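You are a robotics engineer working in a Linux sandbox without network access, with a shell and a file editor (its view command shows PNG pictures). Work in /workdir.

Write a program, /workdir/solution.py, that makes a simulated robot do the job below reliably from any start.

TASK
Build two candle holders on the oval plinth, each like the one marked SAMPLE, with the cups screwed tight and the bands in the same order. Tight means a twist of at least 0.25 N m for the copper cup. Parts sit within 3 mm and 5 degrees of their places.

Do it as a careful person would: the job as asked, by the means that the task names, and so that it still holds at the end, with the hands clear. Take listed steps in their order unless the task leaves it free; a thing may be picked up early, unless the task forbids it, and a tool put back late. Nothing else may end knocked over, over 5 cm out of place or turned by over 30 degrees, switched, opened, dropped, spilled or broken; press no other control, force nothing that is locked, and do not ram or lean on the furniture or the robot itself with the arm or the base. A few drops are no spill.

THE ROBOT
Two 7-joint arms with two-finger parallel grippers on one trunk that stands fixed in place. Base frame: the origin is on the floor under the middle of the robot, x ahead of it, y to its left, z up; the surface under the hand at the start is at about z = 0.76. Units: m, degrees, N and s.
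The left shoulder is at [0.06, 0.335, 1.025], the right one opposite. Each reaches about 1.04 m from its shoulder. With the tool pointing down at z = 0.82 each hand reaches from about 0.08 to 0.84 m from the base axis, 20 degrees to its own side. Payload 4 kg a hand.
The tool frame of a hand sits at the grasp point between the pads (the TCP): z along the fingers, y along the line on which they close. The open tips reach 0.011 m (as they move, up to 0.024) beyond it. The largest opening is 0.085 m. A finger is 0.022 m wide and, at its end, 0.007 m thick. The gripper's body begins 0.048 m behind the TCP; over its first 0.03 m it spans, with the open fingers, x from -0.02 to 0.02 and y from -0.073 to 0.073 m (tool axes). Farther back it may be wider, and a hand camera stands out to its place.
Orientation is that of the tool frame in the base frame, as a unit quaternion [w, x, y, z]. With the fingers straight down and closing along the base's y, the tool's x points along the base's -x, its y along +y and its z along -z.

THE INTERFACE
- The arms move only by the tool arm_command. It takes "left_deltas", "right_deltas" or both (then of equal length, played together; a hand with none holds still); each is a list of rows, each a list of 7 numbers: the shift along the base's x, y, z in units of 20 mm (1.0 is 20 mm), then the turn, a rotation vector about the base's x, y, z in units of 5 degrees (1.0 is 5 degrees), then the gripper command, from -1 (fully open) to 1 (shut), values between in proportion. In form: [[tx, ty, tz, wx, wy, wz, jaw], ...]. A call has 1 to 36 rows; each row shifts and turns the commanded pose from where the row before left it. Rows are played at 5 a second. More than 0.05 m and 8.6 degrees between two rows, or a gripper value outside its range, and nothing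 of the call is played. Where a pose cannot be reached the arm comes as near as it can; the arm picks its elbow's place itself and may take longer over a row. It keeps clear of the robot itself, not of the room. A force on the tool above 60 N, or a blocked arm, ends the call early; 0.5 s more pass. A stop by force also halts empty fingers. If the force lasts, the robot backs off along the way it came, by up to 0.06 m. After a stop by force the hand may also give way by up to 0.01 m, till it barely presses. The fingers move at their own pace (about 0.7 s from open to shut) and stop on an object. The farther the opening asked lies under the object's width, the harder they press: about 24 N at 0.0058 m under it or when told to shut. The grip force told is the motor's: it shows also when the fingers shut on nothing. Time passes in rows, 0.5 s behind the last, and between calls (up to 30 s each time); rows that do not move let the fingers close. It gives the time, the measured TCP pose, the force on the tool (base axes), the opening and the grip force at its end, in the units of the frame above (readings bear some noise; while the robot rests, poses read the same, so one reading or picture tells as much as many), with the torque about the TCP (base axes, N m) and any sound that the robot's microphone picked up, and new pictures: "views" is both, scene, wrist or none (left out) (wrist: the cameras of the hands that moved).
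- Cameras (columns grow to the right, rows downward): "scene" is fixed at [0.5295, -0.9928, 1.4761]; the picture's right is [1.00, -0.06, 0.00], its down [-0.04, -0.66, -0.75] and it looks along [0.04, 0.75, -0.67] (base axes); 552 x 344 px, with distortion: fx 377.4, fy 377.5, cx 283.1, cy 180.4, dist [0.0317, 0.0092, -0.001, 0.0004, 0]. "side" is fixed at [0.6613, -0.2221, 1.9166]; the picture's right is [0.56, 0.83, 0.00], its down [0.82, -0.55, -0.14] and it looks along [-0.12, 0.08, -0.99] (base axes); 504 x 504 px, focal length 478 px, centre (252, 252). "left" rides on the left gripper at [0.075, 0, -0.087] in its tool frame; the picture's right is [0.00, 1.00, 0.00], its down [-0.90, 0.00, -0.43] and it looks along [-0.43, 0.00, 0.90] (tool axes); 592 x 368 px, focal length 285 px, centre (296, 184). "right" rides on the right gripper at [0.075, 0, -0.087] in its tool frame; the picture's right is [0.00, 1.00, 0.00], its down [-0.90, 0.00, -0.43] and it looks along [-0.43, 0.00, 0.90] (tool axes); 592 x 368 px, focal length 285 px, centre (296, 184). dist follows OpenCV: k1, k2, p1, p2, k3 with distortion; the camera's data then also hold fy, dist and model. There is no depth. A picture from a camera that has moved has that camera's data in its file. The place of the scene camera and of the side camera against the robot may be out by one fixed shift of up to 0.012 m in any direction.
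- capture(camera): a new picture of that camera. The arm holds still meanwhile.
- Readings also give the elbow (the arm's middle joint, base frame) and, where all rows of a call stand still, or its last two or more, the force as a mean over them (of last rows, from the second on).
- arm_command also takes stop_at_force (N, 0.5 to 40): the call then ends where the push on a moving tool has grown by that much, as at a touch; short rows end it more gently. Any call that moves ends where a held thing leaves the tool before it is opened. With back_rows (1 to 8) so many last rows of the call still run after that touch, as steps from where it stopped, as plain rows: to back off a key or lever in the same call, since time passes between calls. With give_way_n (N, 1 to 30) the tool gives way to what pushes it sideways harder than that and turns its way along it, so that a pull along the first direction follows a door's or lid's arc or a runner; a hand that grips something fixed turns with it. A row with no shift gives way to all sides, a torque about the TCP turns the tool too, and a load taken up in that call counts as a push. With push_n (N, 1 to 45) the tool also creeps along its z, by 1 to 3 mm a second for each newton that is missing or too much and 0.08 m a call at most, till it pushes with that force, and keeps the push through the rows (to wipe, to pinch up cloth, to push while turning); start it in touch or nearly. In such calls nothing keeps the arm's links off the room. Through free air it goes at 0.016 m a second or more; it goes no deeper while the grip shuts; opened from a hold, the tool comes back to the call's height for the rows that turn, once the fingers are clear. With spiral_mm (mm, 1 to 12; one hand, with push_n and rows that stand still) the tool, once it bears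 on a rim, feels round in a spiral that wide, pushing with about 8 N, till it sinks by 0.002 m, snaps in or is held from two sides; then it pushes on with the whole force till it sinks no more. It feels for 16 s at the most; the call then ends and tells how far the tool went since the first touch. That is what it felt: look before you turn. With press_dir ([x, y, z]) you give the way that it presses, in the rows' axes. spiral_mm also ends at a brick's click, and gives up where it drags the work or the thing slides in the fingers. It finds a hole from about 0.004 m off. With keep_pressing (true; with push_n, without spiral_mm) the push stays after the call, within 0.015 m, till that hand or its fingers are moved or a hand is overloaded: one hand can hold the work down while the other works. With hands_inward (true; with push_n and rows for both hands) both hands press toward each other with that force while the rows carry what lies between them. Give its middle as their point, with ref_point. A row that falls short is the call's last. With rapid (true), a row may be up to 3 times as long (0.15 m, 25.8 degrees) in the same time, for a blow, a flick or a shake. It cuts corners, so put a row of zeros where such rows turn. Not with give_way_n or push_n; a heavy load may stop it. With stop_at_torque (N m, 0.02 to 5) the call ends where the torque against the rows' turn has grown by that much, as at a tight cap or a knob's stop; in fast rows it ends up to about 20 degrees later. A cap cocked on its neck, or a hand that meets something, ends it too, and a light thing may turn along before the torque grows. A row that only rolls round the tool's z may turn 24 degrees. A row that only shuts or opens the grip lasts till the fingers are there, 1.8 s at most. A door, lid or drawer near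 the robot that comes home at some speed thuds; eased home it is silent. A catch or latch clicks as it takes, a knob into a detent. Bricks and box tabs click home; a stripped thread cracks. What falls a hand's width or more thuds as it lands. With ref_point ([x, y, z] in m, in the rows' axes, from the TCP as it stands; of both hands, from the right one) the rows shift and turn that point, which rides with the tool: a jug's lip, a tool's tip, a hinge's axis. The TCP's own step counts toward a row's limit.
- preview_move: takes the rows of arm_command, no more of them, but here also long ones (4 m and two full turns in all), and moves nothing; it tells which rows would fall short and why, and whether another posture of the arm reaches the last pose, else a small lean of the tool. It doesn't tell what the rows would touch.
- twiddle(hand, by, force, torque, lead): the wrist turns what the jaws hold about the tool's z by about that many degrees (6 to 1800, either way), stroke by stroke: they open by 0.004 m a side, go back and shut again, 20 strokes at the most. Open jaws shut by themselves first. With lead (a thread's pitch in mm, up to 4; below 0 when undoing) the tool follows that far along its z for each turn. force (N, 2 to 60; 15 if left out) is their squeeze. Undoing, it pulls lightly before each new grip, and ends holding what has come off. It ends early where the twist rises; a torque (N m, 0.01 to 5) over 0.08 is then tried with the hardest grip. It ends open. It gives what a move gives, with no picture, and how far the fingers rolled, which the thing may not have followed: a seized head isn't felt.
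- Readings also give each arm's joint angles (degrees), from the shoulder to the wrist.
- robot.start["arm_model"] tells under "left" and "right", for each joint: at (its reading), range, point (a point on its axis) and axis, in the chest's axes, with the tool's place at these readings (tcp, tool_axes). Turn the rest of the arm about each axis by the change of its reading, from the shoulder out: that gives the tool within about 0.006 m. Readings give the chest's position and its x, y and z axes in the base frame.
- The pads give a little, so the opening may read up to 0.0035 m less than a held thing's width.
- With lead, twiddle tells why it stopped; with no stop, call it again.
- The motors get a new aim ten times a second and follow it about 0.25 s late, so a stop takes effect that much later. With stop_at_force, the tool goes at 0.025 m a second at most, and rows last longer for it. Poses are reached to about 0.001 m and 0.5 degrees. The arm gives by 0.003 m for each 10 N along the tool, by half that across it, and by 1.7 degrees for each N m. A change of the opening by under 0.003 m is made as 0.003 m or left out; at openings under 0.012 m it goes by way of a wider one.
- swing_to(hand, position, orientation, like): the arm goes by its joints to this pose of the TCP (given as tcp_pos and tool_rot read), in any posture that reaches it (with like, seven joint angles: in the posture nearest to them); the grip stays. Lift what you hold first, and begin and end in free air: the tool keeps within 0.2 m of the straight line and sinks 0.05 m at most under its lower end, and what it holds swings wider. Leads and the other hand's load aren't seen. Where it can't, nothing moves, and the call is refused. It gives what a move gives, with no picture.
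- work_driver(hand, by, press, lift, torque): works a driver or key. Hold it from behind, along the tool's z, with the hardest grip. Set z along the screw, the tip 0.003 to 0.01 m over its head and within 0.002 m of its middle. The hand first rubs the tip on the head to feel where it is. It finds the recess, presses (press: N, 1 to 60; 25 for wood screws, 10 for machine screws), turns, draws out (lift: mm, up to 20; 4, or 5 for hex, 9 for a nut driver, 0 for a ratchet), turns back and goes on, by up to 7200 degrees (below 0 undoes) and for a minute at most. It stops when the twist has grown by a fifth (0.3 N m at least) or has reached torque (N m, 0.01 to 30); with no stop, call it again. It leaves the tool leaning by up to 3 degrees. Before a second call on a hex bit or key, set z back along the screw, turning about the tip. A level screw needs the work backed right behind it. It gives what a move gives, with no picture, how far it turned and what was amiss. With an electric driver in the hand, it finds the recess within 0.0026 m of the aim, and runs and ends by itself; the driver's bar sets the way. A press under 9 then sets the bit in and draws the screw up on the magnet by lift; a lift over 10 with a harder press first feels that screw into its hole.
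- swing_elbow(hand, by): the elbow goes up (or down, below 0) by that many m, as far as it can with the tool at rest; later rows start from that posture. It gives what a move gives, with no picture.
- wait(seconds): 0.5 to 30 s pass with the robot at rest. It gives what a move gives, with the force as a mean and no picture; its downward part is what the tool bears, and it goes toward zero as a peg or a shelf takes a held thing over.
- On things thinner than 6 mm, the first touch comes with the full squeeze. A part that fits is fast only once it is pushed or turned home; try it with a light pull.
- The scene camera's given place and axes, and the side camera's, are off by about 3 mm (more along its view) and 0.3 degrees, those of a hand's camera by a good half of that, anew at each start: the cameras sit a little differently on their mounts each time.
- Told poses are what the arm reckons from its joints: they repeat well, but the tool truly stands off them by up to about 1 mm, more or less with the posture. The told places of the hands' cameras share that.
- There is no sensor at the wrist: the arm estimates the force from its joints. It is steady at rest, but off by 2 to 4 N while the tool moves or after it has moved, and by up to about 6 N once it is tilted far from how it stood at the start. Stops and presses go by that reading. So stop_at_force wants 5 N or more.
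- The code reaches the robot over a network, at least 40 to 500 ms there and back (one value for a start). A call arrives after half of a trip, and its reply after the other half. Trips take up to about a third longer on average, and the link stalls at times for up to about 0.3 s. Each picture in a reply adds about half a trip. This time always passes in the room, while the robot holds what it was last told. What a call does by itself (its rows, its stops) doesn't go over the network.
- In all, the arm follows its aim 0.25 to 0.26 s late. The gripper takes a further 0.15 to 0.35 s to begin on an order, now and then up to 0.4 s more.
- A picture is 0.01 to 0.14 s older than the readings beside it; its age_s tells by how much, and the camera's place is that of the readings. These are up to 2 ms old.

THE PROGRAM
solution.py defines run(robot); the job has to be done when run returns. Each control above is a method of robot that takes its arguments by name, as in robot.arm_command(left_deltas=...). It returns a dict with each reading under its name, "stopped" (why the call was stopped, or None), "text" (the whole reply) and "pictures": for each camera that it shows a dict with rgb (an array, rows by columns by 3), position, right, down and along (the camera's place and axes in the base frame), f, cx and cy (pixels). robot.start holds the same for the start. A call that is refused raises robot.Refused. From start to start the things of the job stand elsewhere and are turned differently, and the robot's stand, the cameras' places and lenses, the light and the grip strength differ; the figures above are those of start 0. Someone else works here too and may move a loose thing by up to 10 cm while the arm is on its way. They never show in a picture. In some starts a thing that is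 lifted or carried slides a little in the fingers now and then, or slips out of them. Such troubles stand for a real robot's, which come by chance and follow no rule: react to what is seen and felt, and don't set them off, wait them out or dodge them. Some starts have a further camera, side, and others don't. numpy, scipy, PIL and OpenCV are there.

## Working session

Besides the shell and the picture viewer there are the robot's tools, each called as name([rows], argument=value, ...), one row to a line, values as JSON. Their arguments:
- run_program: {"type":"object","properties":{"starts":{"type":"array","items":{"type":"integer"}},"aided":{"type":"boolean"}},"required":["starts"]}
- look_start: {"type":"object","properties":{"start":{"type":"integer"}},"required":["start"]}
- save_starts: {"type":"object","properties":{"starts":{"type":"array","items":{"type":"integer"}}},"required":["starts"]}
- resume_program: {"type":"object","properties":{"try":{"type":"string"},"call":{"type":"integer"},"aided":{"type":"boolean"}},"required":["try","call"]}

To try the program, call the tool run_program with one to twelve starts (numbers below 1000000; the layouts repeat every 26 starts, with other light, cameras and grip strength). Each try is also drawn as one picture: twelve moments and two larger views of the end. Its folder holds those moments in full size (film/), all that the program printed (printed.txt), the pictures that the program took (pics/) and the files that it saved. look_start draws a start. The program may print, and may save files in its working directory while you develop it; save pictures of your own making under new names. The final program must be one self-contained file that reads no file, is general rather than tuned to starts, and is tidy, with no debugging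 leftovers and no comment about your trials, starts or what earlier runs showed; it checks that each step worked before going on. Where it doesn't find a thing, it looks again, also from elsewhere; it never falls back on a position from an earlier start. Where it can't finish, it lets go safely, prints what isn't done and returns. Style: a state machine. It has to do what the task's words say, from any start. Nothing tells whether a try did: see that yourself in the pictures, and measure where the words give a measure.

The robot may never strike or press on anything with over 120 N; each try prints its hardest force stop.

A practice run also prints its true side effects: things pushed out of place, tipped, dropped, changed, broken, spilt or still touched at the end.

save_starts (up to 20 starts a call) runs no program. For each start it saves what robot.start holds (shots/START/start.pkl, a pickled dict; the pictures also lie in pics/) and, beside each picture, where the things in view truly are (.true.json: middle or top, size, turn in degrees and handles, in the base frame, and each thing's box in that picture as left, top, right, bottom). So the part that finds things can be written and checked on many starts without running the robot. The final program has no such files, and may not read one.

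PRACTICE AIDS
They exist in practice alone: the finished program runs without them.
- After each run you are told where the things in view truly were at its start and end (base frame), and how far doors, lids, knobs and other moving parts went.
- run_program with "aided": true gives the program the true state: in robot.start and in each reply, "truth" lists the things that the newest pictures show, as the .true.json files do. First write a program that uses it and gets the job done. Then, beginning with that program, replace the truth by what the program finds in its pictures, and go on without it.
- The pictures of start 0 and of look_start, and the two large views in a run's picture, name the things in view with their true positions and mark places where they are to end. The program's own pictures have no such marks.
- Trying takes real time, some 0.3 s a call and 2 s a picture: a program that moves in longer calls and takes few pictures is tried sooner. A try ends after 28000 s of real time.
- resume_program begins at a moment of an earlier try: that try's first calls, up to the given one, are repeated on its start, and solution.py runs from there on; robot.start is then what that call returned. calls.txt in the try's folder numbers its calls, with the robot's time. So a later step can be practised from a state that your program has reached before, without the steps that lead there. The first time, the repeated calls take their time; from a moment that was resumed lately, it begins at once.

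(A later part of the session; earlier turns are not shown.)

```bash
cd /workdir; cat src/g_room.py src/h_plan.py
```

```text
# ---------------------------------------------------------------- keeping clear

def offsets(points, prisms):
    """How far each point is beside and above each prism."""
    start, way = prisms[:, :2], prisms[:, 2:4] - prisms[:, :2]
    flat = points[:, None, :2] - start
    along = np.clip((flat * way).sum(axis=2) / np.maximum((way * way).sum(axis=1), 1e-9), 0, 1)
    return np.linalg.norm(flat - along[..., None] * way, axis=2) - prisms[:, 4], points[:, 2:] - prisms[:, 5]


class Room:
    """Upright prisms on the table that a hand and its load keep clear of."""

    def __init__(self, things, extra=()):
        self.prisms = np.array([*(row for thing in things for row in thing.prisms()), *extra]).reshape(-1, 6)

    def near(self, points, margin):
        """Offsets between those points and prisms that may come within the margin of each other."""
        points = points[points[:, 2] < self.prisms[:, 5].max(initial=0) + margin]
        if not len(points):
            return np.zeros((2, 0))
        low, high = points[:, :2].min(axis=0) - margin, points[:, :2].max(axis=0) + margin
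        ends, radius = self.prisms[:, :4].reshape(-1, 2, 2), self.prisms[:, 4:5]
        close = np.all((ends.max(axis=1) + radius > low) & (ends.min(axis=1) - radius < high), axis=1)
        return offsets(points, self.prisms[close])

    def clearance(self, points, most=0.02):
        beside, above = self.near(points, most)
        return float(np.hypot(np.maximum(beside, 0), np.maximum(above, 0)).min(initial=most))

    def lift(self, points, margin):
        """How far the points must rise to clear everything by the margin."""
        beside, above = self.near(points, margin)
        return float(max((margin - above[beside < margin]).max(initial=0), TABLE + margin - points[:, 2].min()))

    def route(self, hand, start, goal, cloud, margin, cruise):
        """Poses that lead over everything, at least cruise over the table, to the goal or as far above it as is clear."""
        poses = [start, *hand.between(start, goal, 0.018)]
        base = min(start.p[2], goal.p[2])
        poses = [pose.shifted(Z * (base - pose.p[2])) for pose in poses]
        clouds = [pose.apply(cloud) for pose in poses]
        lifts = np.array([self.lift(points, margin) for points in clouds])
        last = max(lifts[-1], goal.p[2] - base)
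        if len(poses) > 3:
            lifts = np.maximum(lifts, [TABLE + cruise - points[:, 2].min() for points in clouds])
        lifts = ndimage.maximum_filter1d(lifts, 3)
        lifts[0], lifts[-1] = max(lifts[0], start.p[2] - base), max(lifts[-1], last)
        index = np.arange(len(poses))
        lifts = (lifts - 0.02 * np.abs(index[:, None] - index)).max(axis=1)
        across = [pose.shifted(Z * lift) for pose, lift in zip(poses, lifts)]
        return [*hand.between(start, across[0], 0.015), *across, *hand.between(across[-1], poses[-1].shifted(Z * last), 0.015)]


# ---------------------------------------------------------------- the holders and the choice of grips

# For each kind of part: its width where it is gripped, and the height of the finger tips over its underside.
GRIPS = {"foot": (0.057, 0.002), "bead": (0.0345, 0.004), "cup": (0.049, 0.078),
         "band": (0.058, 0.003), "candle": (0.034, 0.024)}
# Where a part that lies on its side is gripped, along its axis.
PINCHES = {"cup": 0.068, "candle": 0.026}
# Heights over the table: of each part's underside in a holder, and of the top that it has to go over or into.
SEATS = {"foot": 0.016, "bead": 0.036, "cup": 0.058, "band": 0.094, "candle": 0.155}
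ENTRIES = {"foot": 0.067, "bead": 0.067, "cup": 0.067, "band": 0.171, "candle": 0.171}
BAND_HEIGHT = 0.018
SPARE = 0.014
TILTS = {0: 0.0, 15: 0.4, 25: 1.0, 35: 3.0}
STEEP_TILTS = {45: 4.0, 55: 5.0}
RAISING_TILTS = {40: 0.3, 50: 0.0, 60: 0.4, 70: 2.0}
ROLLS = np.arange(-120, 166, 15)


def last_of(entry):
    return entry[-1]


def cheapest(moves):
    return min((move.cost for move in moves), default=np.inf)


class Step:
    """One part to go on one of the two rods (-1 or 1); it is begun once the part is on the holder."""

    def __init__(self, rod, kind, colour=None, place=0):
        self.rod, self.kind, self.colour = rod, kind, colour
        self.begun = self.done = False
        self.place, self.seat = place, SEATS[kind] + place * BAND_HEIGHT
        self.name = f"{colour} band" if colour else kind

    def pose(self, plinth):
        return Pose([*plinth.pose.apply(X * 0.055 * self.rod)[:2], TABLE + self.seat])

    def thing(self, plinth):
        return Thing(self.kind, self.pose(plinth), self.colour)


class Move:
    """How a hand takes a thing from start to end (poses of the thing); grip is the tool's pose in the thing's frame."""

    def __init__(self, hand, thing, grip, start, end, cost, sweep=None):
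        self.hand, self.thing, self.grip, self.start, self.end = hand, thing, grip, start, end
        self.cost, self.sweep = cost, sweep
        self.width = GRIPS[thing.kind][0]

    def stations(self, kind):
        """The tool poses that try the arm hardest."""
        start, end = self.start * self.grip, self.end * self.grip
        rise = max(TABLE + ENTRIES[kind] + 0.03 - self.end.p[2], 0.05) if self.builds else 0.05
        swept = [end.turned(turn(Z, yaw), self.end.p) for yaw in self.sweep or ()]
        return [start.shifted(0.06 * Z), start, end.shifted(rise * Z), end, *swept]

    @property
    def builds(self):
        return self.end.p[2] > TABLE + 0.01 and angle(self.end.axis, Z) < 45

    def load(self):
        """The hand and what it holds, in the tool's frame."""
        return np.vstack([hand_cloud(self.width), self.grip.inverse().apply(self.thing.shape.cloud)])


def grip_pose(kind, tilt, pinch=None):
    """The tool in a part's frame, leaning by tilt so that its camera rises."""
    width, low = GRIPS[kind]
    R = turn(Y, -tilt) @ np.diag([1.0, -1, -1])
    pinch = pinch or low + 0.011 * (abs(R[0, 2]) + abs(R[2, 2]))
    return Pose(Z * pinch - R[:, 2] * (tip_reach(width) - 0.011), R)


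def over(tool, height):
    """The tool pose that far up, by the way that keeps its fingers beside what they straddle."""
    up = Z - tool.R[2, 1] * tool.R[:, 1]
    return tool.shifted(up * height / up[2])


def viewpoint(seated, kind):
    """Where a held part waits, above and beside its place, for the camera to see both."""
    return seated.shifted(Z * (TABLE + ENTRIES[kind] + 0.016 - seated.p[2]) - 0.045 * seated.R[:, 0])


class Planner:
    """Weighs the ways to take up and set down a thing by reach and by the room left round the hand."""

    def __init__(self, hands, thing, others, clutter):
        self.hands, self.thing, self.others = hands, thing, others
        self.room, self.clutter = Room(others), Room([], clutter)
        self.cloud = hand_cloud(GRIPS[thing.kind][0] + SPARE)

    def cost(self, hand, tool, rise, room=None):
        strain = max(hand.strain(tool), hand.strain(tool.shifted(Z * rise)))
        if strain == np.inf or not ROLLS[0] - 5 < hand.roll(tool) < ROLLS[-1] + 10:
            return np.inf
        points = tool.apply(self.cloud)
        gap = min((room or self.room).clearance(points), tool.apply(BODY)[:, 2].min() - TABLE)
        if gap < 0.002 or points[:, 2].min() < TABLE + 0.001:
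            return np.inf
        crowding = 4 * ramp(gap, 0.016, 0.002) ** 2 + 2 * ramp(self.clutter.clearance(points), 0.012, 0) ** 2
        return 0.7 * strain + crowding + 0.3 * (hand.roll(tool) / 150) ** 2

    @staticmethod
    def turns(hand, p):
        """Upright poses at p, in clockwise order, over the wrist's range."""
        return [Pose(p, turn(Z, yaw)) for yaw in sorted(hand.outward(p) - hand.side * ROLLS, reverse=True)]

    def pick(self, hand, grip):
        """The best pose to give the thing's frame for this grip, and its cost."""
        if self.thing.upright:
            starts = [(start, 0) for start in self.turns(hand, self.thing.pose.p)]
        else:
            starts = [(self.thing.pose * Pose(R=turn(Z, 180 * (grip.axis[0] < 0) + lean)), abs(lean) / 20)
                      for lean in (0, -20, 20)]
        return min(((start, self.cost(hand, start * grip, 0.07) + dislike) for start, dislike in starts), key=last_of)

    def grips(self):
        """The grips by which the thing can be stood on the table, each with a cost."""
        kind = self.thing.kind
        if self.thing.upright:
            return [(grip_pose(kind, tilt), dislike) for tilt, dislike in (TILTS | STEEP_TILTS).items()]
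        return [(grip_pose(kind, sign * tilt, PINCHES[kind]), dislike)
                for tilt, dislike in RAISING_TILTS.items() for sign in (1, -1)]

    def effort(self):
        """The least cost of taking the thing up."""
        return min(self.pick(hand, grip)[1] + dislike for hand in self.hands for grip, dislike in self.grips())

    def builds(self, step, seat):
        """Moves that bring the upright thing to its seat on a holder."""
        room = Room([thing for thing in self.others if apart(thing.pose.p, seat) > 0.01])
        rise = ENTRIES[step.kind] - step.seat + (0.06 if step.kind == "candle" else 0.03)
        for hand in self.hands:
            ends = self.turns(hand, seat)
            for tilt, dislike in TILTS.items():
                grip = grip_pose(step.kind, tilt)
                start, cost = self.pick(hand, grip)
                if cost == np.inf:
                    continue
                costs = np.array([self.cost(hand, end * grip, rise, room) for end in ends])
                runs, count = ndimage.label(costs < 3)
                for run in range(1, count + 1):
                    fit_for = np.flatnonzero(runs == run)
                    if step.kind != "cup":
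                        best = fit_for[np.argmin(costs[fit_for])]
                        yield Move(hand, self.thing, grip, start, ends[best], cost + costs[best] + dislike)
                        continue
                    for trim in (0, 1, 2):
                        arc = fit_for[trim:len(fit_for) - trim]
                        if len(arc) > 4:
                            best = arc[np.argmin(costs[arc[:-3]])]
                            total = cost + costs[arc].mean() + dislike + 8 / len(arc)
                            sweep = 15.0 * (best - arc[0]), 15.0 * (best - arc[-1])
                            yield Move(hand, self.thing, grip, start, ends[best], total, sweep)

    def stagings(self, spots):
        """Moves that stand the thing upright on one of these spots, each given with a cost."""
        for hand in self.hands:
            for grip, dislike in self.grips():
                start, cost = self.pick(hand, grip)
                for spot, toll in spots if cost < np.inf else ():
                    ends = self.turns(hand, spot)
                    ends += [end * Pose(R=turn(Z, 180)) for end in ends[:5]]
                    end, more = min(((end, self.cost(hand, end * grip, 0.07)) for end in ends), key=last_of)
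                    if more < np.inf:
                        yield Move(hand, self.thing, grip, start, end, cost + more + dislike + toll)

    def shifts(self, spots):
        """Moves that lay the lying thing down again on one of these spots, turned so that it can be stood up."""
        kind, places = self.thing.kind, []
        for spot, toll in spots:
            for toward in range(90, 271, 30):
                after = copy.copy(self)
                after.thing = Thing(kind, lying(kind, spot, toward))
                if self.room.clearance(after.thing.pose.apply(self.thing.shape.cloud)) > 0.008:
                    places.append((after.thing.pose, toll + after.effort()))
        for hand in self.hands:
            for tilt in (90, -90, 110, -110, 125, -125):
                grip = grip_pose(kind, tilt, PINCHES[kind] * 0.8)
                start, cost = self.pick(hand, grip)
                for place, toll in sorted(places, key=last_of)[:12] if cost < np.inf else ():
                    end = place * self.thing.pose.inverse() * start
                    total = cost + self.cost(hand, end * grip, 0.07) + toll + abs(tilt) / 90 + 2
                    if total < np.inf:
                        yield Move(hand, self.thing, grip, start, end, total)
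```

```bash
cd /workdir; cat src/i_job.py
```

```text
# ---------------------------------------------------------------- the job

AREA = (0.33, -0.75), (0.92, 0.7)
# Rounds of places to look down from: height of the camera, and its x, y for each hand.
ROUNDS = [
    (1.15, {"left": [(0.59, 0.2), (0.59, 0.42)], "right": [(0.59, 0.0), (0.59, -0.22), (0.59, -0.45)]}),
    (1.12, {"left": [(0.5, 0.08), (0.68, 0.1), (0.68, 0.33), (0.5, 0.35)],
            "right": [(0.5, -0.12), (0.68, -0.1), (0.68, -0.33), (0.66, -0.55), (0.5, -0.55), (0.5, -0.33)]}),
]
# A cup counts as tight once so many of the last twists have read over so many N m; single readings are rough.
TIGHT = {1: 0.5, 2: 0.32, 4: 0.26}
# Offsets at which a part is offered to its holder, one after the other, while it doesn't go on.
TRIALS = [np.zeros(3), np.zeros(3), *circle(0, 1.2, 5)]
MOST_TROUBLES = 5


class Job:
    """The state machine: each state is a method that does its work, checks it, and returns the next state."""

    def __init__(self, robot):
        readings = dict(robot.start)
        self.hands = [Hand(robot, name, readings) for name in ("left", "right")]
        self.plinth = self.sample = self.step = self.move = self.ground = None
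        self.parts, self.clutter, self.steps = [], [], []
        self.holding = False
        self.misses = self.troubles = self.attempts = 0

    def run(self):
        state = self.get_ready
        while state:
            try:
                state = state()
            except (Trouble, self.hands[0].robot.Refused) as trouble:
                print(f"{state.__name__}: {trouble}")
                self.troubles += 1
                state = self.recover if self.troubles < MOST_TROUBLES + 3 else None
        self.report()

    def report(self):
        if not self.sample:
            print("Not done: the plinth and the sample were not both found.")
        for step in self.todo:
            print(f"Not done: {step.name} on holder {1 if step.rod < 0 else 2}.")
        if self.sample and not self.todo:
            print("Both holders are built.")

    # ---- what is known of the room

    @property
    def todo(self):
        return [step for step in self.steps if not step.done]

    def stacked(self, but=()):
        return [step.thing(self.plinth) for step in self.steps if step.begun and step not in but]

    def everything(self, but=None):
        return [thing for thing in (*self.parts, *self.stacked(), self.plinth, self.sample) if thing and thing is not but]

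    def loose(self, things):
        """Those of the things that are no part of the holders or the sample."""
        fixed = Room([thing for thing in (self.plinth, self.sample) if thing])
        return [thing for thing in things if fixed.clearance(np.array([[*thing.middle[:2], TABLE]])) > 0.01]

    # ---- ways of moving

    def route(self, hand, goal, margin=0.014):
        """A load is carried low, so that it doesn't fall far; an empty hand keeps well above the loose parts."""
        loaded = self.holding and hand is self.move.hand
        cloud = self.move.load() if loaded else hand_cloud(hand.opening)
        return Room(self.everything(), self.clutter).route(hand, hand.pose, goal, cloud, margin, 0 if loaded else 0.08)

    def travel(self, hand, goal, look=False, margin=0.014):
        hand.go(self.route(hand, goal, margin), look)

    def aim(self, hand, eye, outward=0):
        """Put the hand's camera at eye, looking down or so many degrees ahead, and take a picture."""
        R = turn(Y, -25.5 - outward) @ np.diag([1.0, -1, -1])
        self.travel(hand, Pose(np.array(eye) - R @ MOUNT.p, R), look=True)
        return hand.shot()

    def park(self, hand):
        if np.linalg.norm(hand.pose.p - hand.rest.p) > 0.02:
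            hand.play(self.route(hand, hand.rest, 0.04))
        if hand.pose.p[2] < 1.0:
            raise Trouble(f"the {hand.name} arm doesn't get clear")
        hand.relax()

    def take_turn(self, hand):
        for other in self.hands:
            if other is not hand:
                self.park(other)

    def grip(self):
        self.move.hand.set_opening(0)
        self.holding = True
        self.check_hold()

    def let_go(self):
        self.move.hand.set_opening(self.move.width + SPARE)
        self.holding = False

    def still_holding(self):
        self.holding = self.holding and abs(self.move.hand.gap - self.move.width) < 0.005
        return self.holding

    def check_hold(self):
        if not self.still_holding():
            raise Trouble(f"the {self.move.thing.name} is not in the fingers")

    # ---- states: looking round

    def get_ready(self):
        for hand in self.hands:
            hand.go([hand.pose.shifted(Z * max(hand.rest.p[2] - hand.pose.p[2], 0))])
            hand.relax()
        return self.survey

    def survey(self):
        height, stations = ROUNDS[self.misses % len(ROUNDS)]
        down, ahead = [], []
        for hand in self.hands:
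            self.take_turn(hand)
            hand.set_opening(OPEN)
            shots, raised = [], []
            for x, y in stations[hand.name]:
                shots.append(self.aim(hand, (x, y, height)))
                if not self.sample and -0.3 < y < 0.3:
                    raised.append(self.aim(hand, (x, y, height), 30))
            if not hand.mount:
                hand.calibrate([picture for picture, _, _ in shots])
            down += [hand.view(shot) for shot in shots]
            ahead += [hand.view(shot) for shot in raised]
        self.plinth = self.find_plinth_again(down)
        self.sample = self.sample or find_sample(ahead, (0.55, -0.6), (1.1, 0.6))
        down = [view.behind(self.stacked()) for view in down]
        self.parts = self.loose(find_parts(down, *AREA))
        self.clutter = find_clutter(down, self.everything(), *AREA)
        if not self.plinth or not self.sample:
            return self.look_again("the plinth or the sample")
        return self.choose if self.ground is not None else self.study_sample

    def find_plinth_again(self, views):
        """The plinth, with its rods named as before."""
        plinth = find_plinth(views, *AREA) or self.plinth
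        if self.plinth and plinth.pose.R[:, 0] @ self.plinth.pose.R[:, 0] < 0:
            plinth.pose = plinth.pose * Pose(R=turn(Z, 180))
        return plinth

    def look_again(self, what):
        self.misses += 1
        if self.misses > 3:
            print(f"Can't find {what}.")
            return self.stop
        return self.survey

    def study_sample(self):
        hand = min(self.hands, key=lambda hand: apart(hand.shoulder, self.sample.pose.p))
        self.take_turn(hand)
        eye = self.sample.pose.p + (-0.2 - 0.03 * self.misses, 0.04 * self.misses, 0.22)
        order = read_bands([hand.view(self.aim(hand, eye, 45))], self.sample.pose)
        print("The sample's bands, from below:", order)
        if not all(order):
            self.sample = None
            return self.look_again("the sample's bands")
        rods = sorted((-1, 1), key=lambda rod: -self.plinth.pose.apply(X * rod)[0])
        self.steps = [Step(rod, kind) for kind in ("foot", "bead") for rod in rods]
        for rod in rods:
            self.steps += [Step(rod, "cup"), *(Step(rod, "band", colour, k) for k, colour in enumerate(order))]
        self.steps += [Step(rod, "candle") for rod in rods]
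        self.ground = cv2.convexHull(np.float32([thing.middle[:2] for thing in (*self.parts, self.plinth)]))
        return self.choose

    # ---- states: choosing what to do

    def choose(self):
        if not self.todo:
            return self.inspect
        for hand in self.hands:
            if hand.contorted:
                self.park(hand)
        for self.step, moves in self.plans():
            for self.move in sorted(moves, key=lambda move: move.cost)[:12]:
                self.take_turn(self.move.hand)
                if self.move.hand.can_follow(self.move.stations(self.step.kind)):
                    self.attempts = 0
                    return self.regrip if self.step.begun else self.pick
        return self.look_again(f"a {self.todo[0].name} that can be taken")

    def plans(self):
        """The steps that may come next, the most fitting first, each with moves that further it."""
        firsts = [step for k, step in enumerate(self.todo) if all(step.rod != other.rod for other in self.todo[:k])]
        if firsts[0].kind == "cup" and not firsts[0].begun:
            for part in self.parts:
                if self.hemmed_in(part):
                    yield firsts[0], self.relocations(part, self.plinth.pose.p)
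        for step in firsts:
            yield step, self.regrips(step) if step.begun else self.options(step)

    def hemmed_in(self, part):
        """Whether the finished holders would keep the hands from this part."""
        around = [self.plinth, self.sample, *(step.thing(self.plinth) for step in self.steps)]
        return (apart(part.middle, self.plinth.middle) < 0.25
                and Planner(self.hands, part, around, []).effort() > 2.5 + Planner(self.hands, part, [], []).effort())

    def regrips(self, step):
        """Moves that take hold of a cup that is on its rod already."""
        cup = step.thing(self.plinth)
        others = [thing for thing in self.everything() if apart(thing.pose.p, cup.pose.p) > 0.01]
        return list(Planner(self.hands, cup, others, self.clutter).builds(step, cup.pose.p))

    def options(self, step):
        """Moves that bring a loose part to this step's place, or to where that is easier."""
        seat = step.pose(self.plinth).p
        wanted = sum(other.name == step.name and not other.begun for other in self.todo)
        parts = sorted((part for part in self.parts if part.name == step.name), key=lambda part: -part.merit)[:wanted]
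        side = 1 if seat[1] > self.plinth.pose.p[1] else -1
        moves = []
        for rank, part in enumerate(sorted(parts, key=lambda part: (not part.upright, -side * part.middle[1]))):
            planner = Planner(self.hands, part, self.everything(but=part), self.clutter)
            found = list(planner.builds(step, seat)) if part.upright else []
            if cheapest(found) > 4:
                found += self.relocations(part, seat)
            for move in found:
                move.cost += 1.5 * rank
            moves += found
            if cheapest(moves) < 1.5 * (rank + 1) + 3 * (not part.upright):
                break
        return moves

    def relocations(self, part, seat):
        """Moves that put the part on a bare place, standing if that can be done."""
        planner, spots = Planner(self.hands, part, self.everything(but=part), self.clutter), self.free_spots(part, seat)
        moves = list(planner.stagings(spots))
        return moves if part.upright or cheapest(moves) < 3 else [*moves, *planner.shifts(spots)]

    def free_spots(self, part, seat):
        """A few bare places to put a part on, on its way to the seat, each with a cost."""
        room = Room(self.everything(but=part), self.clutter)
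        spots = []
        for spot in lattice(0.45, 61, 2) + (*seat[:2], TABLE):
            if cv2.pointPolygonTest(self.ground, (float(spot[0]), float(spot[1])), False) > 0:
                spare = room.clearance(spot[None], 0.08) - part.shape.radius
                if spare > 0.012:
                    far = 4 * max(apart(spot, seat) - 0.2, 0) + 6 * max(spot[0] - 0.6, 0)
                    spots.append((spot, 2 * part.upright + far + ramp(spare, 0.04, 0.012)))
        best = []
        for spot, cost in sorted(spots, key=last_of):
            fresh = not part.upright or apart(spot, part.pose.p) > 0.08
            if fresh and len(best) < 6 and all(apart(spot, other) > 0.07 for other, _ in best):
                best += [] if self.hemmed_in(Thing(part.kind, Pose(spot))) else [(spot, cost)]
        return best

    # ---- states: moving a part

    def pick(self):
        move, hand, thing = self.move, self.move.hand, self.move.thing
        hand.opening = move.width + SPARE
        self.travel(hand, over(move.start * move.grip, 0.05), look=True, margin=0.02)
        view = hand.view().behind(self.stacked())
        self.parts.remove(thing)
        seen = verify(thing.kind, [view], [thing.pose], 0.01)
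        around = self.loose(find_parts([view], thing.middle[:2] - 0.13, thing.middle[:2] + 0.13))
        self.parts += [seen] if seen else []
        new = [part for part in around if part.merit > 0.55 and angle(view.pose.p - part.middle, Z) < 55
               and all(apart(part.middle, old.middle) > 0.02 for old in self.parts)]
        self.parts += new
        if not seen or seen.name != thing.name:
            print(f"The {thing.name} is not where it was.")
            return self.choose if any(part.name == thing.name for part in new) else self.look_again(f"the {thing.name}")
        move.start = seen.pose * thing.pose.inverse() * move.start
        if Room(new).clearance((move.start * move.grip).apply(hand_cloud(hand.opening))) < 0.003:
            return self.choose
        self.take()
        self.parts.remove(seen)
        return self.line_up if move.builds else self.set_down

    def take(self):
        """Come down round the move's part and grip it."""
        move, hand = self.move, self.move.hand
        tool = move.start * move.grip
        hand.settle(over(tool, hand.pose.p[2] - tool.p[2]))
        if hand.feel(tool, 0.005) > 0.003:
            raise Trouble(f"the fingers met something beside the {move.thing.name}")
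        self.grip()
        move.grip = move.start.inverse() * hand.pose

    def see_hold(self):
        """Find in the last picture how the part now sits in the fingers, and return it as it is in the room."""
        move, hand = self.move, self.move.hand
        self.check_hold()
        shape, pose, views = move.thing.shape, hand.pose * move.grip.inverse(), [hand.view().behind(self.stacked())]
        pinch = hand.pose.apply(Z * (tip_reach(move.width) - 0.011))
        slid = search(shape, views, [pose.turned(turn(pose.R[:, 1], tilt), pinch) for tilt in range(-24, 25, 3)],
                      lattice(0.012, 25, 2)[:, [0, 2, 1]] @ pose.R.T)
        stayed, support = fit(shape, views, pose, (0.5, 0.3, 0.4, 0.2, 0.3, 0))
        slid, rival = fit(shape, views, slid, (2, 0.3, 2, 0.5, 3, 0))
        if max(support, rival) < 0.4:
            raise Trouble(f"the {move.thing.name} can't be made out in the fingers")
        pose = slid if rival > support + 0.06 + 0.005 * angle(slid.axis, stayed.axis) else stayed
        move.grip = pose.inverse() * hand.pose
        return Thing(move.thing.kind, pose)

    def set_down(self):
        move, hand = self.move, self.move.hand
        self.travel(hand, (move.end * move.grip).shifted(0.015 * Z), look=True)
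        self.see_hold()
        tool = move.end * move.grip
        hand.settle(tool.shifted(Z * max(hand.pose.p[2] - tool.p[2], 0.01)))
        left = hand.feel(tool.shifted(-0.003 * Z), 0.002)
        self.check_hold()
        if left > 0.009:
            raise Trouble(f"something is in the way of the {move.thing.name}")
        self.let_go()
        part = Thing(move.thing.kind, move.end, move.thing.colour, 1.0)
        if not part.upright:
            part.pose = lying(part.kind, part.middle, heading(part.pose.axis))
        self.parts.append(part)
        return self.choose

    def see_holder(self, view, rod, blockers=()):
        """Find in the view where the holder on this rod now stands: by its cup, or by the plinth while it has none."""
        marks = [step for step in self.steps if step.done and step.rod == rod and step.kind in ("cup", "band")]
        views = [view.behind([*blockers, *self.stacked(but=marks)])]
        if marks:
            shape, poses = banded_cup(len(marks) - 1), [marks[0].pose(self.plinth)]
        else:
            shape, poses = self.plinth.shape, [self.plinth.pose * Pose(R=turn(Z, yaw)) for yaw in np.arange(-9, 9.1, 1.5)]
        pose, support = fit(shape, views, search(shape, views, poses, lattice(0.012, 25, 2)), (2, 2, 0.5, 0, 0, not marks))
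        if support > 0.5:
            self.plinth.pose = self.plinth.pose.shifted((pose.p - poses[0].p) * [1, 1, 0]) if marks else pose
        return support > 0.5

    def see_swivel(self, view, rod):
        """Find in the view how far the plinth has turned about this rod."""
        shape, pivot, views = self.plinth.shape, Step(rod, "cup").pose(self.plinth).p, [view.behind(self.stacked())]
        pose = search(shape, views, [self.plinth.pose.turned(turn(Z, yaw), pivot) for yaw in range(-45, 16)], lattice(0.002, 3, 2))
        pose, support = fit(shape, views, pose, (1, 1, 0.5, 0, 0, 1))
        if support > 0.5:
            self.plinth.pose = self.plinth.pose.turned(pose.R @ self.plinth.pose.R.T, pivot)
        return support > 0.5

    def line_up(self):
        move, hand, step = self.move, self.move.hand, self.step
        self.travel(hand, viewpoint(move.end, step.kind) * move.grip, look=True)
        if not self.see_holder(hand.view(), step.rod, [self.see_hold()]):
            raise Trouble("the holder is not where it was")
        move.end = Pose(step.pose(self.plinth).p, move.end.R)
        return self.put_on

    def put_on(self):
        move, hand, step = self.move, self.move.hand, self.step
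        entry = move.end.shifted(Z * (ENTRIES[step.kind] - step.seat) + TRIALS[self.attempts])
        depth = 0.0055 if step.kind == "cup" else 0.008
        tool = entry * move.grip
        hand.go([tool.shifted(Z * max(hand.pose.p[2] - tool.p[2], 0.008))])
        hand.settle(tool.shifted(0.003 * Z))
        hand.feel(tool.shifted(-depth * Z), 0.001, look=True)
        held = self.see_hold().pose
        if np.linalg.norm(held.p - entry.p + depth * Z) > 0.003 or angle(held.axis, Z) > 7:
            return self.back_off()
        if step.kind == "cup":
            step.begun = True
            return self.screw
        tool, stack = hand.pose, Room([self.plinth, *self.stacked()])
        lowest = (move.end * move.grip).p[2] + 0.001
        while tool.p[2] > lowest and stack.clearance(tool.shifted(-0.002 * Z).apply(hand_cloud(move.width))) > 0.001:
            tool = tool.shifted(-0.001 * Z)
        if hand.feel(tool, 0.003) > 0.008:
            return self.back_off()
        self.let_go()
        step.begun = step.done = True
        return self.check

    def back_off(self):
        """Lift a part that doesn't go on, to line it up anew."""
        hand = self.move.hand
        rise = TABLE + ENTRIES[self.step.kind] + 0.012 - (hand.pose * self.move.grip.inverse()).p[2]
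        hand.go(hand.between(hand.pose, hand.pose.shifted(Z * rise), 0.004))
        self.attempts += 1
        if self.attempts == len(TRIALS):
            raise Trouble(f"the {self.step.name} doesn't go on")
        return self.line_up

    # ---- states: screwing a cup tight

    def regrip(self):
        move, hand, step = self.move, self.move.hand, self.step
        self.confirm([step])
        hand.opening = move.width + SPARE
        move.start = Pose(step.pose(self.plinth).p + 0.002 * Z, move.end.R)
        self.travel(hand, over(move.start * move.grip, 0.05))
        self.take()
        return self.screw

    def twist(self, axis, degrees, pace, **options):
        """Turn the held cup clockwise, pace degrees a row, while pressing the holder down; then let go.

        Returns the turn made, the twist that letting go took off the hand, and whether the stroke ran to its end.
        """
        hand = self.move.hand
        start = hand.pose
        angles = np.linspace(0, -degrees, int(np.ceil(degrees / pace)) + 1)[1:]
        free = hand.press([start.turned(turn(Z, a), axis) for a in angles], 11, **options)
        self.check_hold()
        torque = hand.read("torque")[2]
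        self.let_go()
        made = (heading(start.R[:, 1]) - heading(hand.pose.R[:, 1]) + 20) % 360 - 20
        return made, torque - hand.read("torque")[2], free

    def screw(self):
        """Long strokes while the cup runs freely, short ones that measure the twist once it is stiff."""
        move, hand = self.move, self.move.hand
        home = hand.pose
        axis = (home * move.grip.inverse()).p
        first, last = move.sweep
        at, turned, stiff, twists = 0.0, 0.0, False, []
        while turned < 2400 and len(twists) < 12:
            made, torque, free = self.twist(axis, 10, 2) if stiff else self.twist(axis, at - last, 8, stop_at_torque=0.3)
            twists = [*twists, torque] if stiff else []
            at, turned = at - made, turned + made
            if any(sum(twist > least for twist in twists) >= count for count, least in TIGHT.items()):
                print(f"The cup is tight after {turned:.0f} degrees, with a twist of {max(twists):.2f} N m.")
                self.step.done = True
                return self.check
            stiff = not free or torque > 0.15 or max(twists[-3:], default=0) > 0.22
            goal = first if not stiff or at - last < 15 else at
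            sunk = home.shifted(-Z * min(turned / 360, 4) * 0.001)
            poses = [sunk.turned(turn(Z, a), axis) for a in np.linspace(at, goal, int(abs(goal - at) / 8) + 2)[1:]]
            hand.go(poses)
            if np.linalg.norm(hand.pose.p - poses[-1].p) > 0.001:
                hand.go(poses[-1:])
            at = goal
            self.grip()
        raise Trouble("the cup doesn't get tight")

    # ---- states: checking the work

    def views_of(self, target):
        """Slanting views of a point on a holder, from up to three sides that the other holder leaves free."""
        hand = self.move.hand
        other = max((self.plinth.pose.apply(X * 0.055 * rod) for rod in (-1, 1)), key=lambda p: apart(p, target))
        choices = []
        for yaw in hand.outward(target) - hand.side * ROLLS:
            R = turn(Z, yaw) @ turn(Y, 19.5) @ np.diag([1.0, -1, -1])
            tool = Pose(target - R @ (MOUNT.p + 0.23 * MOUNT.axis), R)
            hidden = ramp(angle(level(yaw), (other - target) * [1, 1, 0]), 70, 40)
            choices.append((tool, hand.strain(tool) + 3 * hidden + abs(hand.roll(tool) - hand.roll(hand.pose)) / 200))
        self.travel(hand, hand.pose.shifted(0.01 * Z))
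        hand.opening = OPEN
        used = []
        for tool, cost in sorted(choices, key=last_of):
            if cost < np.inf and len(used) < 3 and all(angle(tool.R[:, 1], side) > 40 for side in used):
                used.append(tool.R[:, 1])
                self.travel(hand, tool, look=True)
                yield hand.view()

    def see_seated(self, view, step):
        """Whether the view shows the step's part in its place."""
        if step.colour:
            return read_bands([view], Step(step.rod, "cup").pose(self.plinth))[step.place] == step.colour
        thing, views = step.thing(self.plinth), [view.behind(self.stacked(but=[step]))]
        pose = search(thing.shape, views, [thing.pose], lattice(0.002, 5, 3))
        pose, support = fit(thing.shape, views, pose, (1, 1, 1, 2, 2, 0))
        return support > 0.45 and abs(pose.p[2] - thing.pose.p[2]) < 0.005 and angle(pose.axis, Z) < 5

    def confirm(self, steps):
        """Make sure by looking that these parts of one holder are in their places; else they are to be done anew."""
        rod, found = steps[0].rod, False
        for view in self.views_of(np.mean([step.thing(self.plinth).middle for step in steps], axis=0)):
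            if self.see_holder(view, rod) and (steps[0].kind != "cup" or self.see_swivel(view, rod)):
                steps, found = [step for step in steps if not self.see_seated(view, step)], True
                if not steps:
                    return
        if not found:
            raise Trouble("the holder is not where it was")
        for step in steps:
            step.begun = step.done = False
        raise Trouble(f"the {steps[0].name} is not in its place")

    def check(self):
        self.confirm([self.step])
        self.misses = self.troubles = 0
        return self.choose

    def inspect(self):
        for rod in (-1, 1):
            self.confirm([step for step in self.steps if step.rod == rod and step.kind in ("band", "candle")])
        return self.stop

    # ---- states: trouble and the end

    def recover(self):
        if self.move:
            hand = self.move.hand
            if self.still_holding() and not self.step.begun:
                self.put_back()
            hand.set_opening(max(hand.opening, self.move.width + SPARE))
            self.holding = False
            self.travel(hand, hand.pose.shifted(0.03 * Z))
        for hand in self.hands:
            self.park(hand)
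        return self.survey if self.troubles < MOST_TROUBLES else self.stop

    def put_back(self):
        """Lower the held part onto the table, where it was taken from if the arm gets there."""
        hand, tool = self.move.hand, self.move.start * self.move.grip
        hand.play(self.route(hand, tool.shifted(0.015 * Z)))
        hand.feel(hand.pose.shifted(Z * (tool.p[2] - 0.003 - hand.pose.p[2])), 0.002)

    def stop(self):
        for hand in self.hands:
            self.park(hand)
        return None


def run(robot):
    Job(robot).run()
```

```bash
cd /workdir; cat tools/tr.py tools/fits.py tools/devlog.py tools/dev.py; ls runs/022_start33 | head; cat runs/022_start33/printed.txt | cut -c1-200 | head -60
```

```text
# tr.py run [from-call to-call] : compact trace
import sys,re
L=open(f'/workdir/runs/{sys.argv[1]}/trace.txt').read().split('\n')
a,b=(int(sys.argv[2]),int(sys.argv[3])) if len(sys.argv)>3 else (0,0)
n=0
for l in L:
    m=re.match(r'   #(\d+)',l)
    if m: n=int(m.group(1))
    if b:
        if a<=n<=b:
            l=l.replace("'press_dir': [0, 0, -1]",'').replace("'stop_at_force': 7",'F7').replace("'views': 'wrist'",'V').replace("'stop_at_torque'",'T').replace("'push_n'",'P').replace(', ',' ').replace('0.','.')
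            print(re.sub(r'\s+',' ',l)[:int(sys.argv[4]) if len(sys.argv)>4 else 210])
    elif not m and not l.startswith('=='): print(n,re.sub(r'\s+',' ',l.replace('np.float64',''))[:170])
# fits.py run [who,who] [kind,kind] [size] [call range]
exec(open('/workdir/tools/dev.py').read())
ims=[]; A=sys.argv+['']*5; size=int(A[4] or 290)
for run in A[1].split(','):
    L,get=runviews(run)
    for e in L:
        if e['what']=='fit' and (not A[2] or e['who'] in A[2].split(',')) and (not A[3] or e['kind'] in A[3].split(',')):
            if A[5] and not int(A[5].split('-')[0])<=e['calls'][0]<=int(A[5].split('-')[1]): continue
            if e['who']=='see_hold' and e['slack'][0]<1 and not A[5]: continue
            v=fitviews(e,get)[0]
            ims.append(label(overlay(v,[(SHAPES[e['kind']],Pose(*e['pose']))],size=size,pad=14),f"{run[-2:]} #{e['calls'][0]} {e['who']} {e['support']:.2f}"))
tile(ims[:36],1740//size); print(len(ims))


# ================= DEV ONLY =================
import pickle as _pk, time as _time
np.set_printoptions(precision=4,suppress=True,linewidth=200)
_LOG=[]; _CTX={'state':'','call':0,'job':None}
def _p(*a):
    with open('trace.txt','a') as f: print(*a,file=f)
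class _Robot:
    def __init__(s,r): s._r=r; s.start=r.start; s.Refused=r.Refused
    def __getattr__(s,n):
        f=getattr(s._r,n)
        def g(**k):
            _CTX['call']+=1; rep=f(**k)
            h='left' if 'left_deltas' in k else 'right'
            if n=='arm_command':
                rows=k[h+'_deltas']; o={a:b for a,b in k.items() if 'deltas' not in a and b!='none'}
                _p('   #%d t=%.0f %s n=%d'%(_CTX['call'],rep['time'],h[0],len(rows)),o or '','p',rep[h+'_tcp_pos'],'F',rep[h+'_force'],'T',rep[h+'_torque'],'gap',rep[h+'_finger_gap'],'q',[round(q) for q in rep[h+'_joint angles']],(rep['stopped'] or '')[10:75],[ (a,str(b)[:150]) for a,b in rep.items() if 'sound' in a or 'reach' in a or 'heard' in a] or '')
                for P in rep.get('pictures',{}).values(): P['call']=_CTX['call']
                if rep.get('pictures'): _LOG.append(dict(what='pic',call=_CTX['call']))
                if rep.get('truth') and rep.get('pictures'): _LOG.append(dict(what='truth',call=_CTX['call'],truth=rep['truth']))
            else: _p('   #%d'%_CTX['call'],n,rep['text'][:200] if n=='preview_move' else (k.get('hand'),rep.get(k.get('hand','')+'_joint angles'),rep['stopped']))
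            return rep
        return g
_vi=View.__init__
def _vinit(s,picture,pose,white=(1,1,1)):
    _vi(s,picture,pose,white); s.call=picture.get('call'); s.white=white
View.__init__=_vinit
_hv=Hand.view
def _hview(s,shot=None):
    v=_hv(s,shot); pic,tool,gap=shot or s.shot()
    _LOG.append(dict(what='view',call=v.call,hand=s.name,state=_CTX['state'],cam=(v.pose.p,v.pose.R),tool=(tool.p,tool.R),gap=gap,white=s.white,f=pic['f'],cx=pic['cx'],cy=pic['cy'])); return v
Hand.view=_hview
_fit=fit
def fit(shape,views,pose,slack,*a,**k):
    r=_fit(shape,views,pose,slack,*a,**k)
    import sys
    fr=sys._getframe(1); who=fr.f_code.co_name; 
    if who=='verify': who=fr.f_back.f_code.co_name
    if who not in ('<listcomp>','find_parts','find_plinth','find_sample'):
        kind=([n for n,v in SHAPES.items() if v is shape] or ['cup%d'%round((shape.pieces[0].z[0]-0.0355)/0.018)])[0]
        _LOG.append(dict(what='fit',who=who,kind=kind,calls=[v.call for v in views],start=(pose.p,pose.R),pose=(r[0].p,r[0].R),support=r[1],slack=slack,blockers=[(t.kind,t.pose.p,t.pose.R) for t in views[0].blockers]))
        _p('   fit',who,kind,'p',r[0].p,'moved',np.round((r[0].p-pose.p)*1000,1),'tilt %.1f'%angle(r[0].axis,Z),'sup %.2f'%r[1])
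    return r
def _wrap(name):
    f=getattr(Job,name)
    def g(self):
        _CTX['state']=name; t0=_time.process_time()
        _p('==',name,(self.step.name,self.step.rod) if self.step else '')
        try: r=f(self)
        except Exception as e: _p('!!',name,repr(e)); raise
        finally: _pk.dump(_LOG,open('log.pkl','wb'))
        if name=='survey': _p('  parts',[(t.name,np.round(t.middle[:2],3).tolist(),round(t.merit,2),'' if t.upright else 'L') for t in self.parts],'plinth',self.plinth and (self.plinth.pose.p,round(heading(self.plinth.pose.R[:,0]),1),round(self.plinth.merit,2)),'sample',self.sample and (self.sample.pose.p,round(self.sample.merit,2)))
        if name=='choose' and r in (self.pick,self.regrip):
            m=self.move; _p('  move',m.hand.name,m.thing.name,m.start.p,'->',m.end.p,'tilt %.0f'%(angle(m.grip.axis,-Z)*np.sign(m.grip.axis[0]+1e-6)),'rolls %.0f %.0f'%(m.hand.roll(m.start*m.grip),m.hand.roll(m.end*m.grip)),'cost %.2f'%m.cost,m.sweep,'cpu %.1f'%(_time.process_time()-t0))
        if STOP_AFTER and sum(s.done for s in self.steps)>=STOP_AFTER and name=='check': return self.stop
        return r
    g.__name__=name; setattr(Job,name,g)
for _n in STATES: 
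    if hasattr(Job,_n): _wrap(_n)
Job.report=lambda self: print('left:',[s.name for s in self.todo][:1],len(self.todo),'troubles',self.troubles)
def run(robot):
    Job(_Robot(robot)).run()
import pickle,glob,json,sys,os
G={}
for f in sorted(glob.glob('/workdir/src/[a-z]_*.py')):
    exec(compile(open(f).read(),f,'exec'),globals())
np.set_printoptions(precision=4,suppress=True,linewidth=200)
SHAPES.update({f'cup{n}':banded_cup(n) for n in range(5)})
def told(P): return Pose(P['position'],np.array([P['right'],P['down'],P['along']]).T)
def loadpic(path):
    P=json.load(open(path[:-4]+'.json')); P['rgb']=cv2.imread(path)[:,:,::-1].copy(); return P
def overlay(view,items,sc=4,box=None,pad=12,size=None):
    pts=[]
    for sh,pose in items:
        l,n=sh.outline(view,pose); pts.append(view.project(l))
    pts=np.vstack(pts)
    if box is None:
        if len(pts)==0: pts=np.array([[296,184.]])
        c=(pts.min(0)+pts.max(0))/2; r=(pts.max(0)-pts.min(0)).max()/2+pad; box=[c[0]-r,c[1]-r,c[0]+r,c[1]+r]
    if size: sc=size/(box[2]-box[0])
    M=np.array([[sc,0,-box[0]*sc],[0,sc,-box[1]*sc]])
    im=cv2.warpAffine(view.rgb.astype(np.uint8),M,(int(round((box[2]-box[0])*sc)),int(round((box[3]-box[1])*sc))),flags=cv2.INTER_CUBIC)[:,:,::-1].copy()
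    for p in pts: cv2.circle(im,tuple(np.round((p-box[:2])*sc*16).astype(int)),16,(0,255,0),-1,cv2.LINE_AA,4)
    return im
def tile(ims,cols,out='/workdir/view/a.png'):
    H=max(i.shape[0] for i in ims);W=max(i.shape[1] for i in ims)
    ims=[cv2.copyMakeBorder(i,0,H-i.shape[0],0,W-i.shape[1],0) for i in ims]
    while len(ims)%cols: ims.append(ims[0]*0)
    cv2.imwrite(out,np.vstack([np.hstack(ims[i:i+cols]) for i in range(0,len(ims),cols)]))
def label(im,t): cv2.putText(im,t,(3,14),0,0.45,(0,0,0),3); cv2.putText(im,t,(3,14),0,0.45,(0,255,255),1); return im
def slabs(gap):
    g=gap*500; t=tip_reach(gap)*1000
    S=[(11,[(g,t),(g+7,t),(g+7,t-37.5),(g,t-37.5)]),(7,[(g+7,t-11),(g+13,t-12),(g+14,t-38),(g+7,t-38)]),(13,[(g+2,t-38),(g+14,t-39),(g+33,t-50),(g+33,t-70),(g+2,t-48)]),(19.5,[(g+2,t-44),(g+12,t-50),(20,-80),(6,-76)])]
    return [np.array([[sx*w,sy*y,z] for y,z in pts for sx in (1,-1)])/1000 for w,pts in S for sy in (1,-1)]
def survey(s,run='012',tags=('survey',)):
    L=pickle.load(open(f'/workdir/runs/{run}_start{s}/log.pkl','rb'))
    P={n:[e['pic'] for e in L if e['hand']==n and e['tag']=='survey'] for n in ('left','right')}
    M={n:find_mount(P[n]) for n in P}
    W={n:np.median(np.vstack([p['rgb'][:220:3,::3].reshape(-1,3) for p in P[n]]),0) for n in P}
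    V=[View(e['pic'],Pose(*e['pose'])*M[e['hand']],W[e['hand']]).without([Pose(*e['pose']).apply(c) for c in slabs(e['gap'])]) for e in L if e['tag'] in tags]
    T={}
    for e in L:
        for t in e['truth'] or []: T[(t['name'],tuple(np.round(t['centre'],2)))]=t
    return V,list(T.values())
def runviews(run):
    L=pickle.load(open(f'/workdir/runs/{run}/log.pkl','rb')); V={}
    F=[f for f in glob.glob(f'/workdir/runs/{run}/pics/*.png') if ('left' in f or 'right' in f) and not os.path.basename(f).startswith('000_')]
    F.sort(key=lambda f:int(os.path.basename(f).split('_')[0]))
    C=[e['call'] for e in L if e['what']=='pic'] or [e['call'] for e in L if e['what']=='truth']
    files=dict(zip(C,F[len(F)-len(C):] if 'resum' in run else F))
    def get(call):
        if call not in V:
            e=[e for e in L if e['what']=='view' and e['call']==call][0]
            P=dict(rgb=cv2.imread(files[call])[:,:,::-1].copy(),f=e['f'],cx=e['cx'],cy=e['cy']); T=Pose(*e['tool'])
            V[call]=View(P,Pose(*e['cam']),e['white']).without([T.apply(c) for c in finger_links(e['gap'])]); V[call].tool=T; V[call].entry=e
        return V[call]
    return L,get
def fitviews(e,get): return [get(c).behind([Thing(k,Pose(p,R)) for k,p,R in e['blockers']]) for c in e['calls']]
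calls.txt
film
film.png
log.pkl
pics
printed.txt
solution.py
trace.txt
The sample's bands, from below: ['silver', 'black', 'pink', 'silver']
The bead is not where it was.
The bead is not where it was.
The bead is not where it was.
The bead is not where it was.
Can't find the bead.
left: ['bead'] 14 troubles 0
```

```bash
cd /workdir; python3 tools/tr.py 022_start33 | cut -c1-260 | head -70; python3 tools/fits.py 022_start33 pick bead 290
```

```text
16  parts [('candle', [0.472, -0.211], 0.92, ''), ('candle', [0.574, -0.055], 0.88, ''), ('silver band', [0.579, 0.166], 0.86, ''), ('silver band', [0.599, 0.345], 0.86, '')
20  move right foot [0.5143 0.0354 0.7602] -> [ 0.6796 -0.0857 0.776 ] tilt 0 rolls 0 0 cost 1.97 None cpu 0.4
22  fit pick foot p [0.5138 0.0359 0.7601] moved [ 0.5 -0.5 -0.1] tilt 0.0 sup 0.72
27  fit see_hold foot p [ 0.6377 -0.1023 0.8431] moved [-0.1 -0.2 0.2] tilt 0.4 sup 0.72
27  fit see_hold foot p [ 0.6378 -0.1022 0.8444] moved [-0.2 -0.2 -0.5] tilt 2.5 sup 0.84
27  fit see_holder plinth p [ 0.6775 -0.1408 0.7604] moved [ 0. -0.1 -0.4] tilt 0.0 sup 0.83
31  fit see_hold foot p [ 0.6788 -0.0858 0.8193] moved [-0. -0. 0.1] tilt 0.2 sup 0.77
31  fit see_hold foot p [ 0.6788 -0.0859 0.8184] moved [0.9 0.2 1.1] tilt 1.4 sup 0.74
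35  fit see_holder plinth p [ 0.677 -0.1412 0.76 ] moved [-0.5 -0.3 -0.4] tilt 0.0 sup 0.82
35  fit see_seated foot p [ 0.6782 -0.085 0.7762] moved [0.6 0.2 0.2] tilt 0.8 sup 0.74
36  move right foot [ 0.5805 -0.3231 0.7602] -> [ 0.6755 -0.1961 0.776 ] tilt 0 rolls -30 0 cost 1.57 None cpu 0.2
37  fit pick foot p [ 0.5789 -0.3233 0.7603] moved [ 0.3 -0.2 0.1] tilt 0.0 sup 0.84
42  fit see_hold foot p [ 0.632 -0.2058 0.8423] moved [ 0.1 0.4 -0.2] tilt 0.1 sup 0.65
42  fit see_hold foot p [ 0.6299 -0.2063 0.8404] moved [ 0.2 0.3 -0.3] tilt 8.3 sup 0.70
42  fit see_holder plinth p [ 0.6771 -0.1407 0.7604] moved [0.1 0.5 0.4] tilt 0.0 sup 0.86
46  fit see_hold foot p [ 0.6754 -0.1964 0.8189] moved [-0. 0.4 0.1] tilt 0.4 sup 0.68
46  fit see_hold foot p [ 0.6736 -0.197 0.8163] moved [-0.5 0.2 -0.6] tilt 5.6 sup 0.72
50  fit see_holder plinth p [ 0.6772 -0.1407 0.7603] moved [ 0.1 -0. -0.1] tilt 0.0 sup 0.88
50  fit see_seated foot p [ 0.6753 -0.1937 0.776 ] moved [ 0.6 -0.1 0. ] tilt 2.9 sup 0.61
52  move left bead [0.5175 0.2944 0.76 ] -> [ 0.6788 -0.0857 0.796 ] tilt 15 rolls -75 0 cost 0.55 None cpu 0.2
53  fit pick bead p [0.5169 0.2955 0.7599] moved [ 0.4 0.1 -0.1] tilt 0.0 sup 0.88
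66  parts [('candle', [0.573, -0.055], 0.88, ''), ('candle', [0.557, -0.241], 0.85, ''), ('pink band', [0.69, -0.312], 0.84, ''), ('pink band', [0.485, 0.126], 0.84, ''), ('
69  move left bead [0.5174 0.2949 0.7597] -> [ 0.679 -0.0857 0.796 ] tilt 15 rolls -75 0 cost 0.55 None cpu 0.2
70  fit pick bead p [0.5168 0.2952 0.7596] moved [ 0.4 0.4 -0.1] tilt 0.0 sup 0.89
78  parts [('candle', [0.557, -0.241], 0.93, ''), ('candle', [0.574, -0.055], 0.92, ''), ('silver band', [0.579, 0.167], 0.87, ''), ('silver band', [0.599, 0.345], 0.86, '')
80  move left bead [0.5173 0.2947 0.76 ] -> [ 0.6794 -0.0855 0.796 ] tilt 15 rolls -75 0 cost 0.56 None cpu 0.2
81  fit pick bead p [0.517 0.2954 0.7599] moved [-0.3 -0.3 -0.1] tilt 0.0 sup 0.87
94  parts [('candle', [0.574, -0.055], 0.88, ''), ('pink band', [0.485, 0.126], 0.86, ''), ('candle', [0.557, -0.241], 0.84, ''), ('silver band', [0.599, 0.345], 0.84, ''), 
97  move left bead [0.5173 0.2951 0.7599] -> [ 0.6792 -0.0858 0.796 ] tilt 15 rolls -75 0 cost 0.56 None cpu 0.2
98  fit pick bead p [0.5167 0.2953 0.7599] moved [ 0.4 0.2 -0.1] tilt 0.0 sup 0.84
99 
4
```

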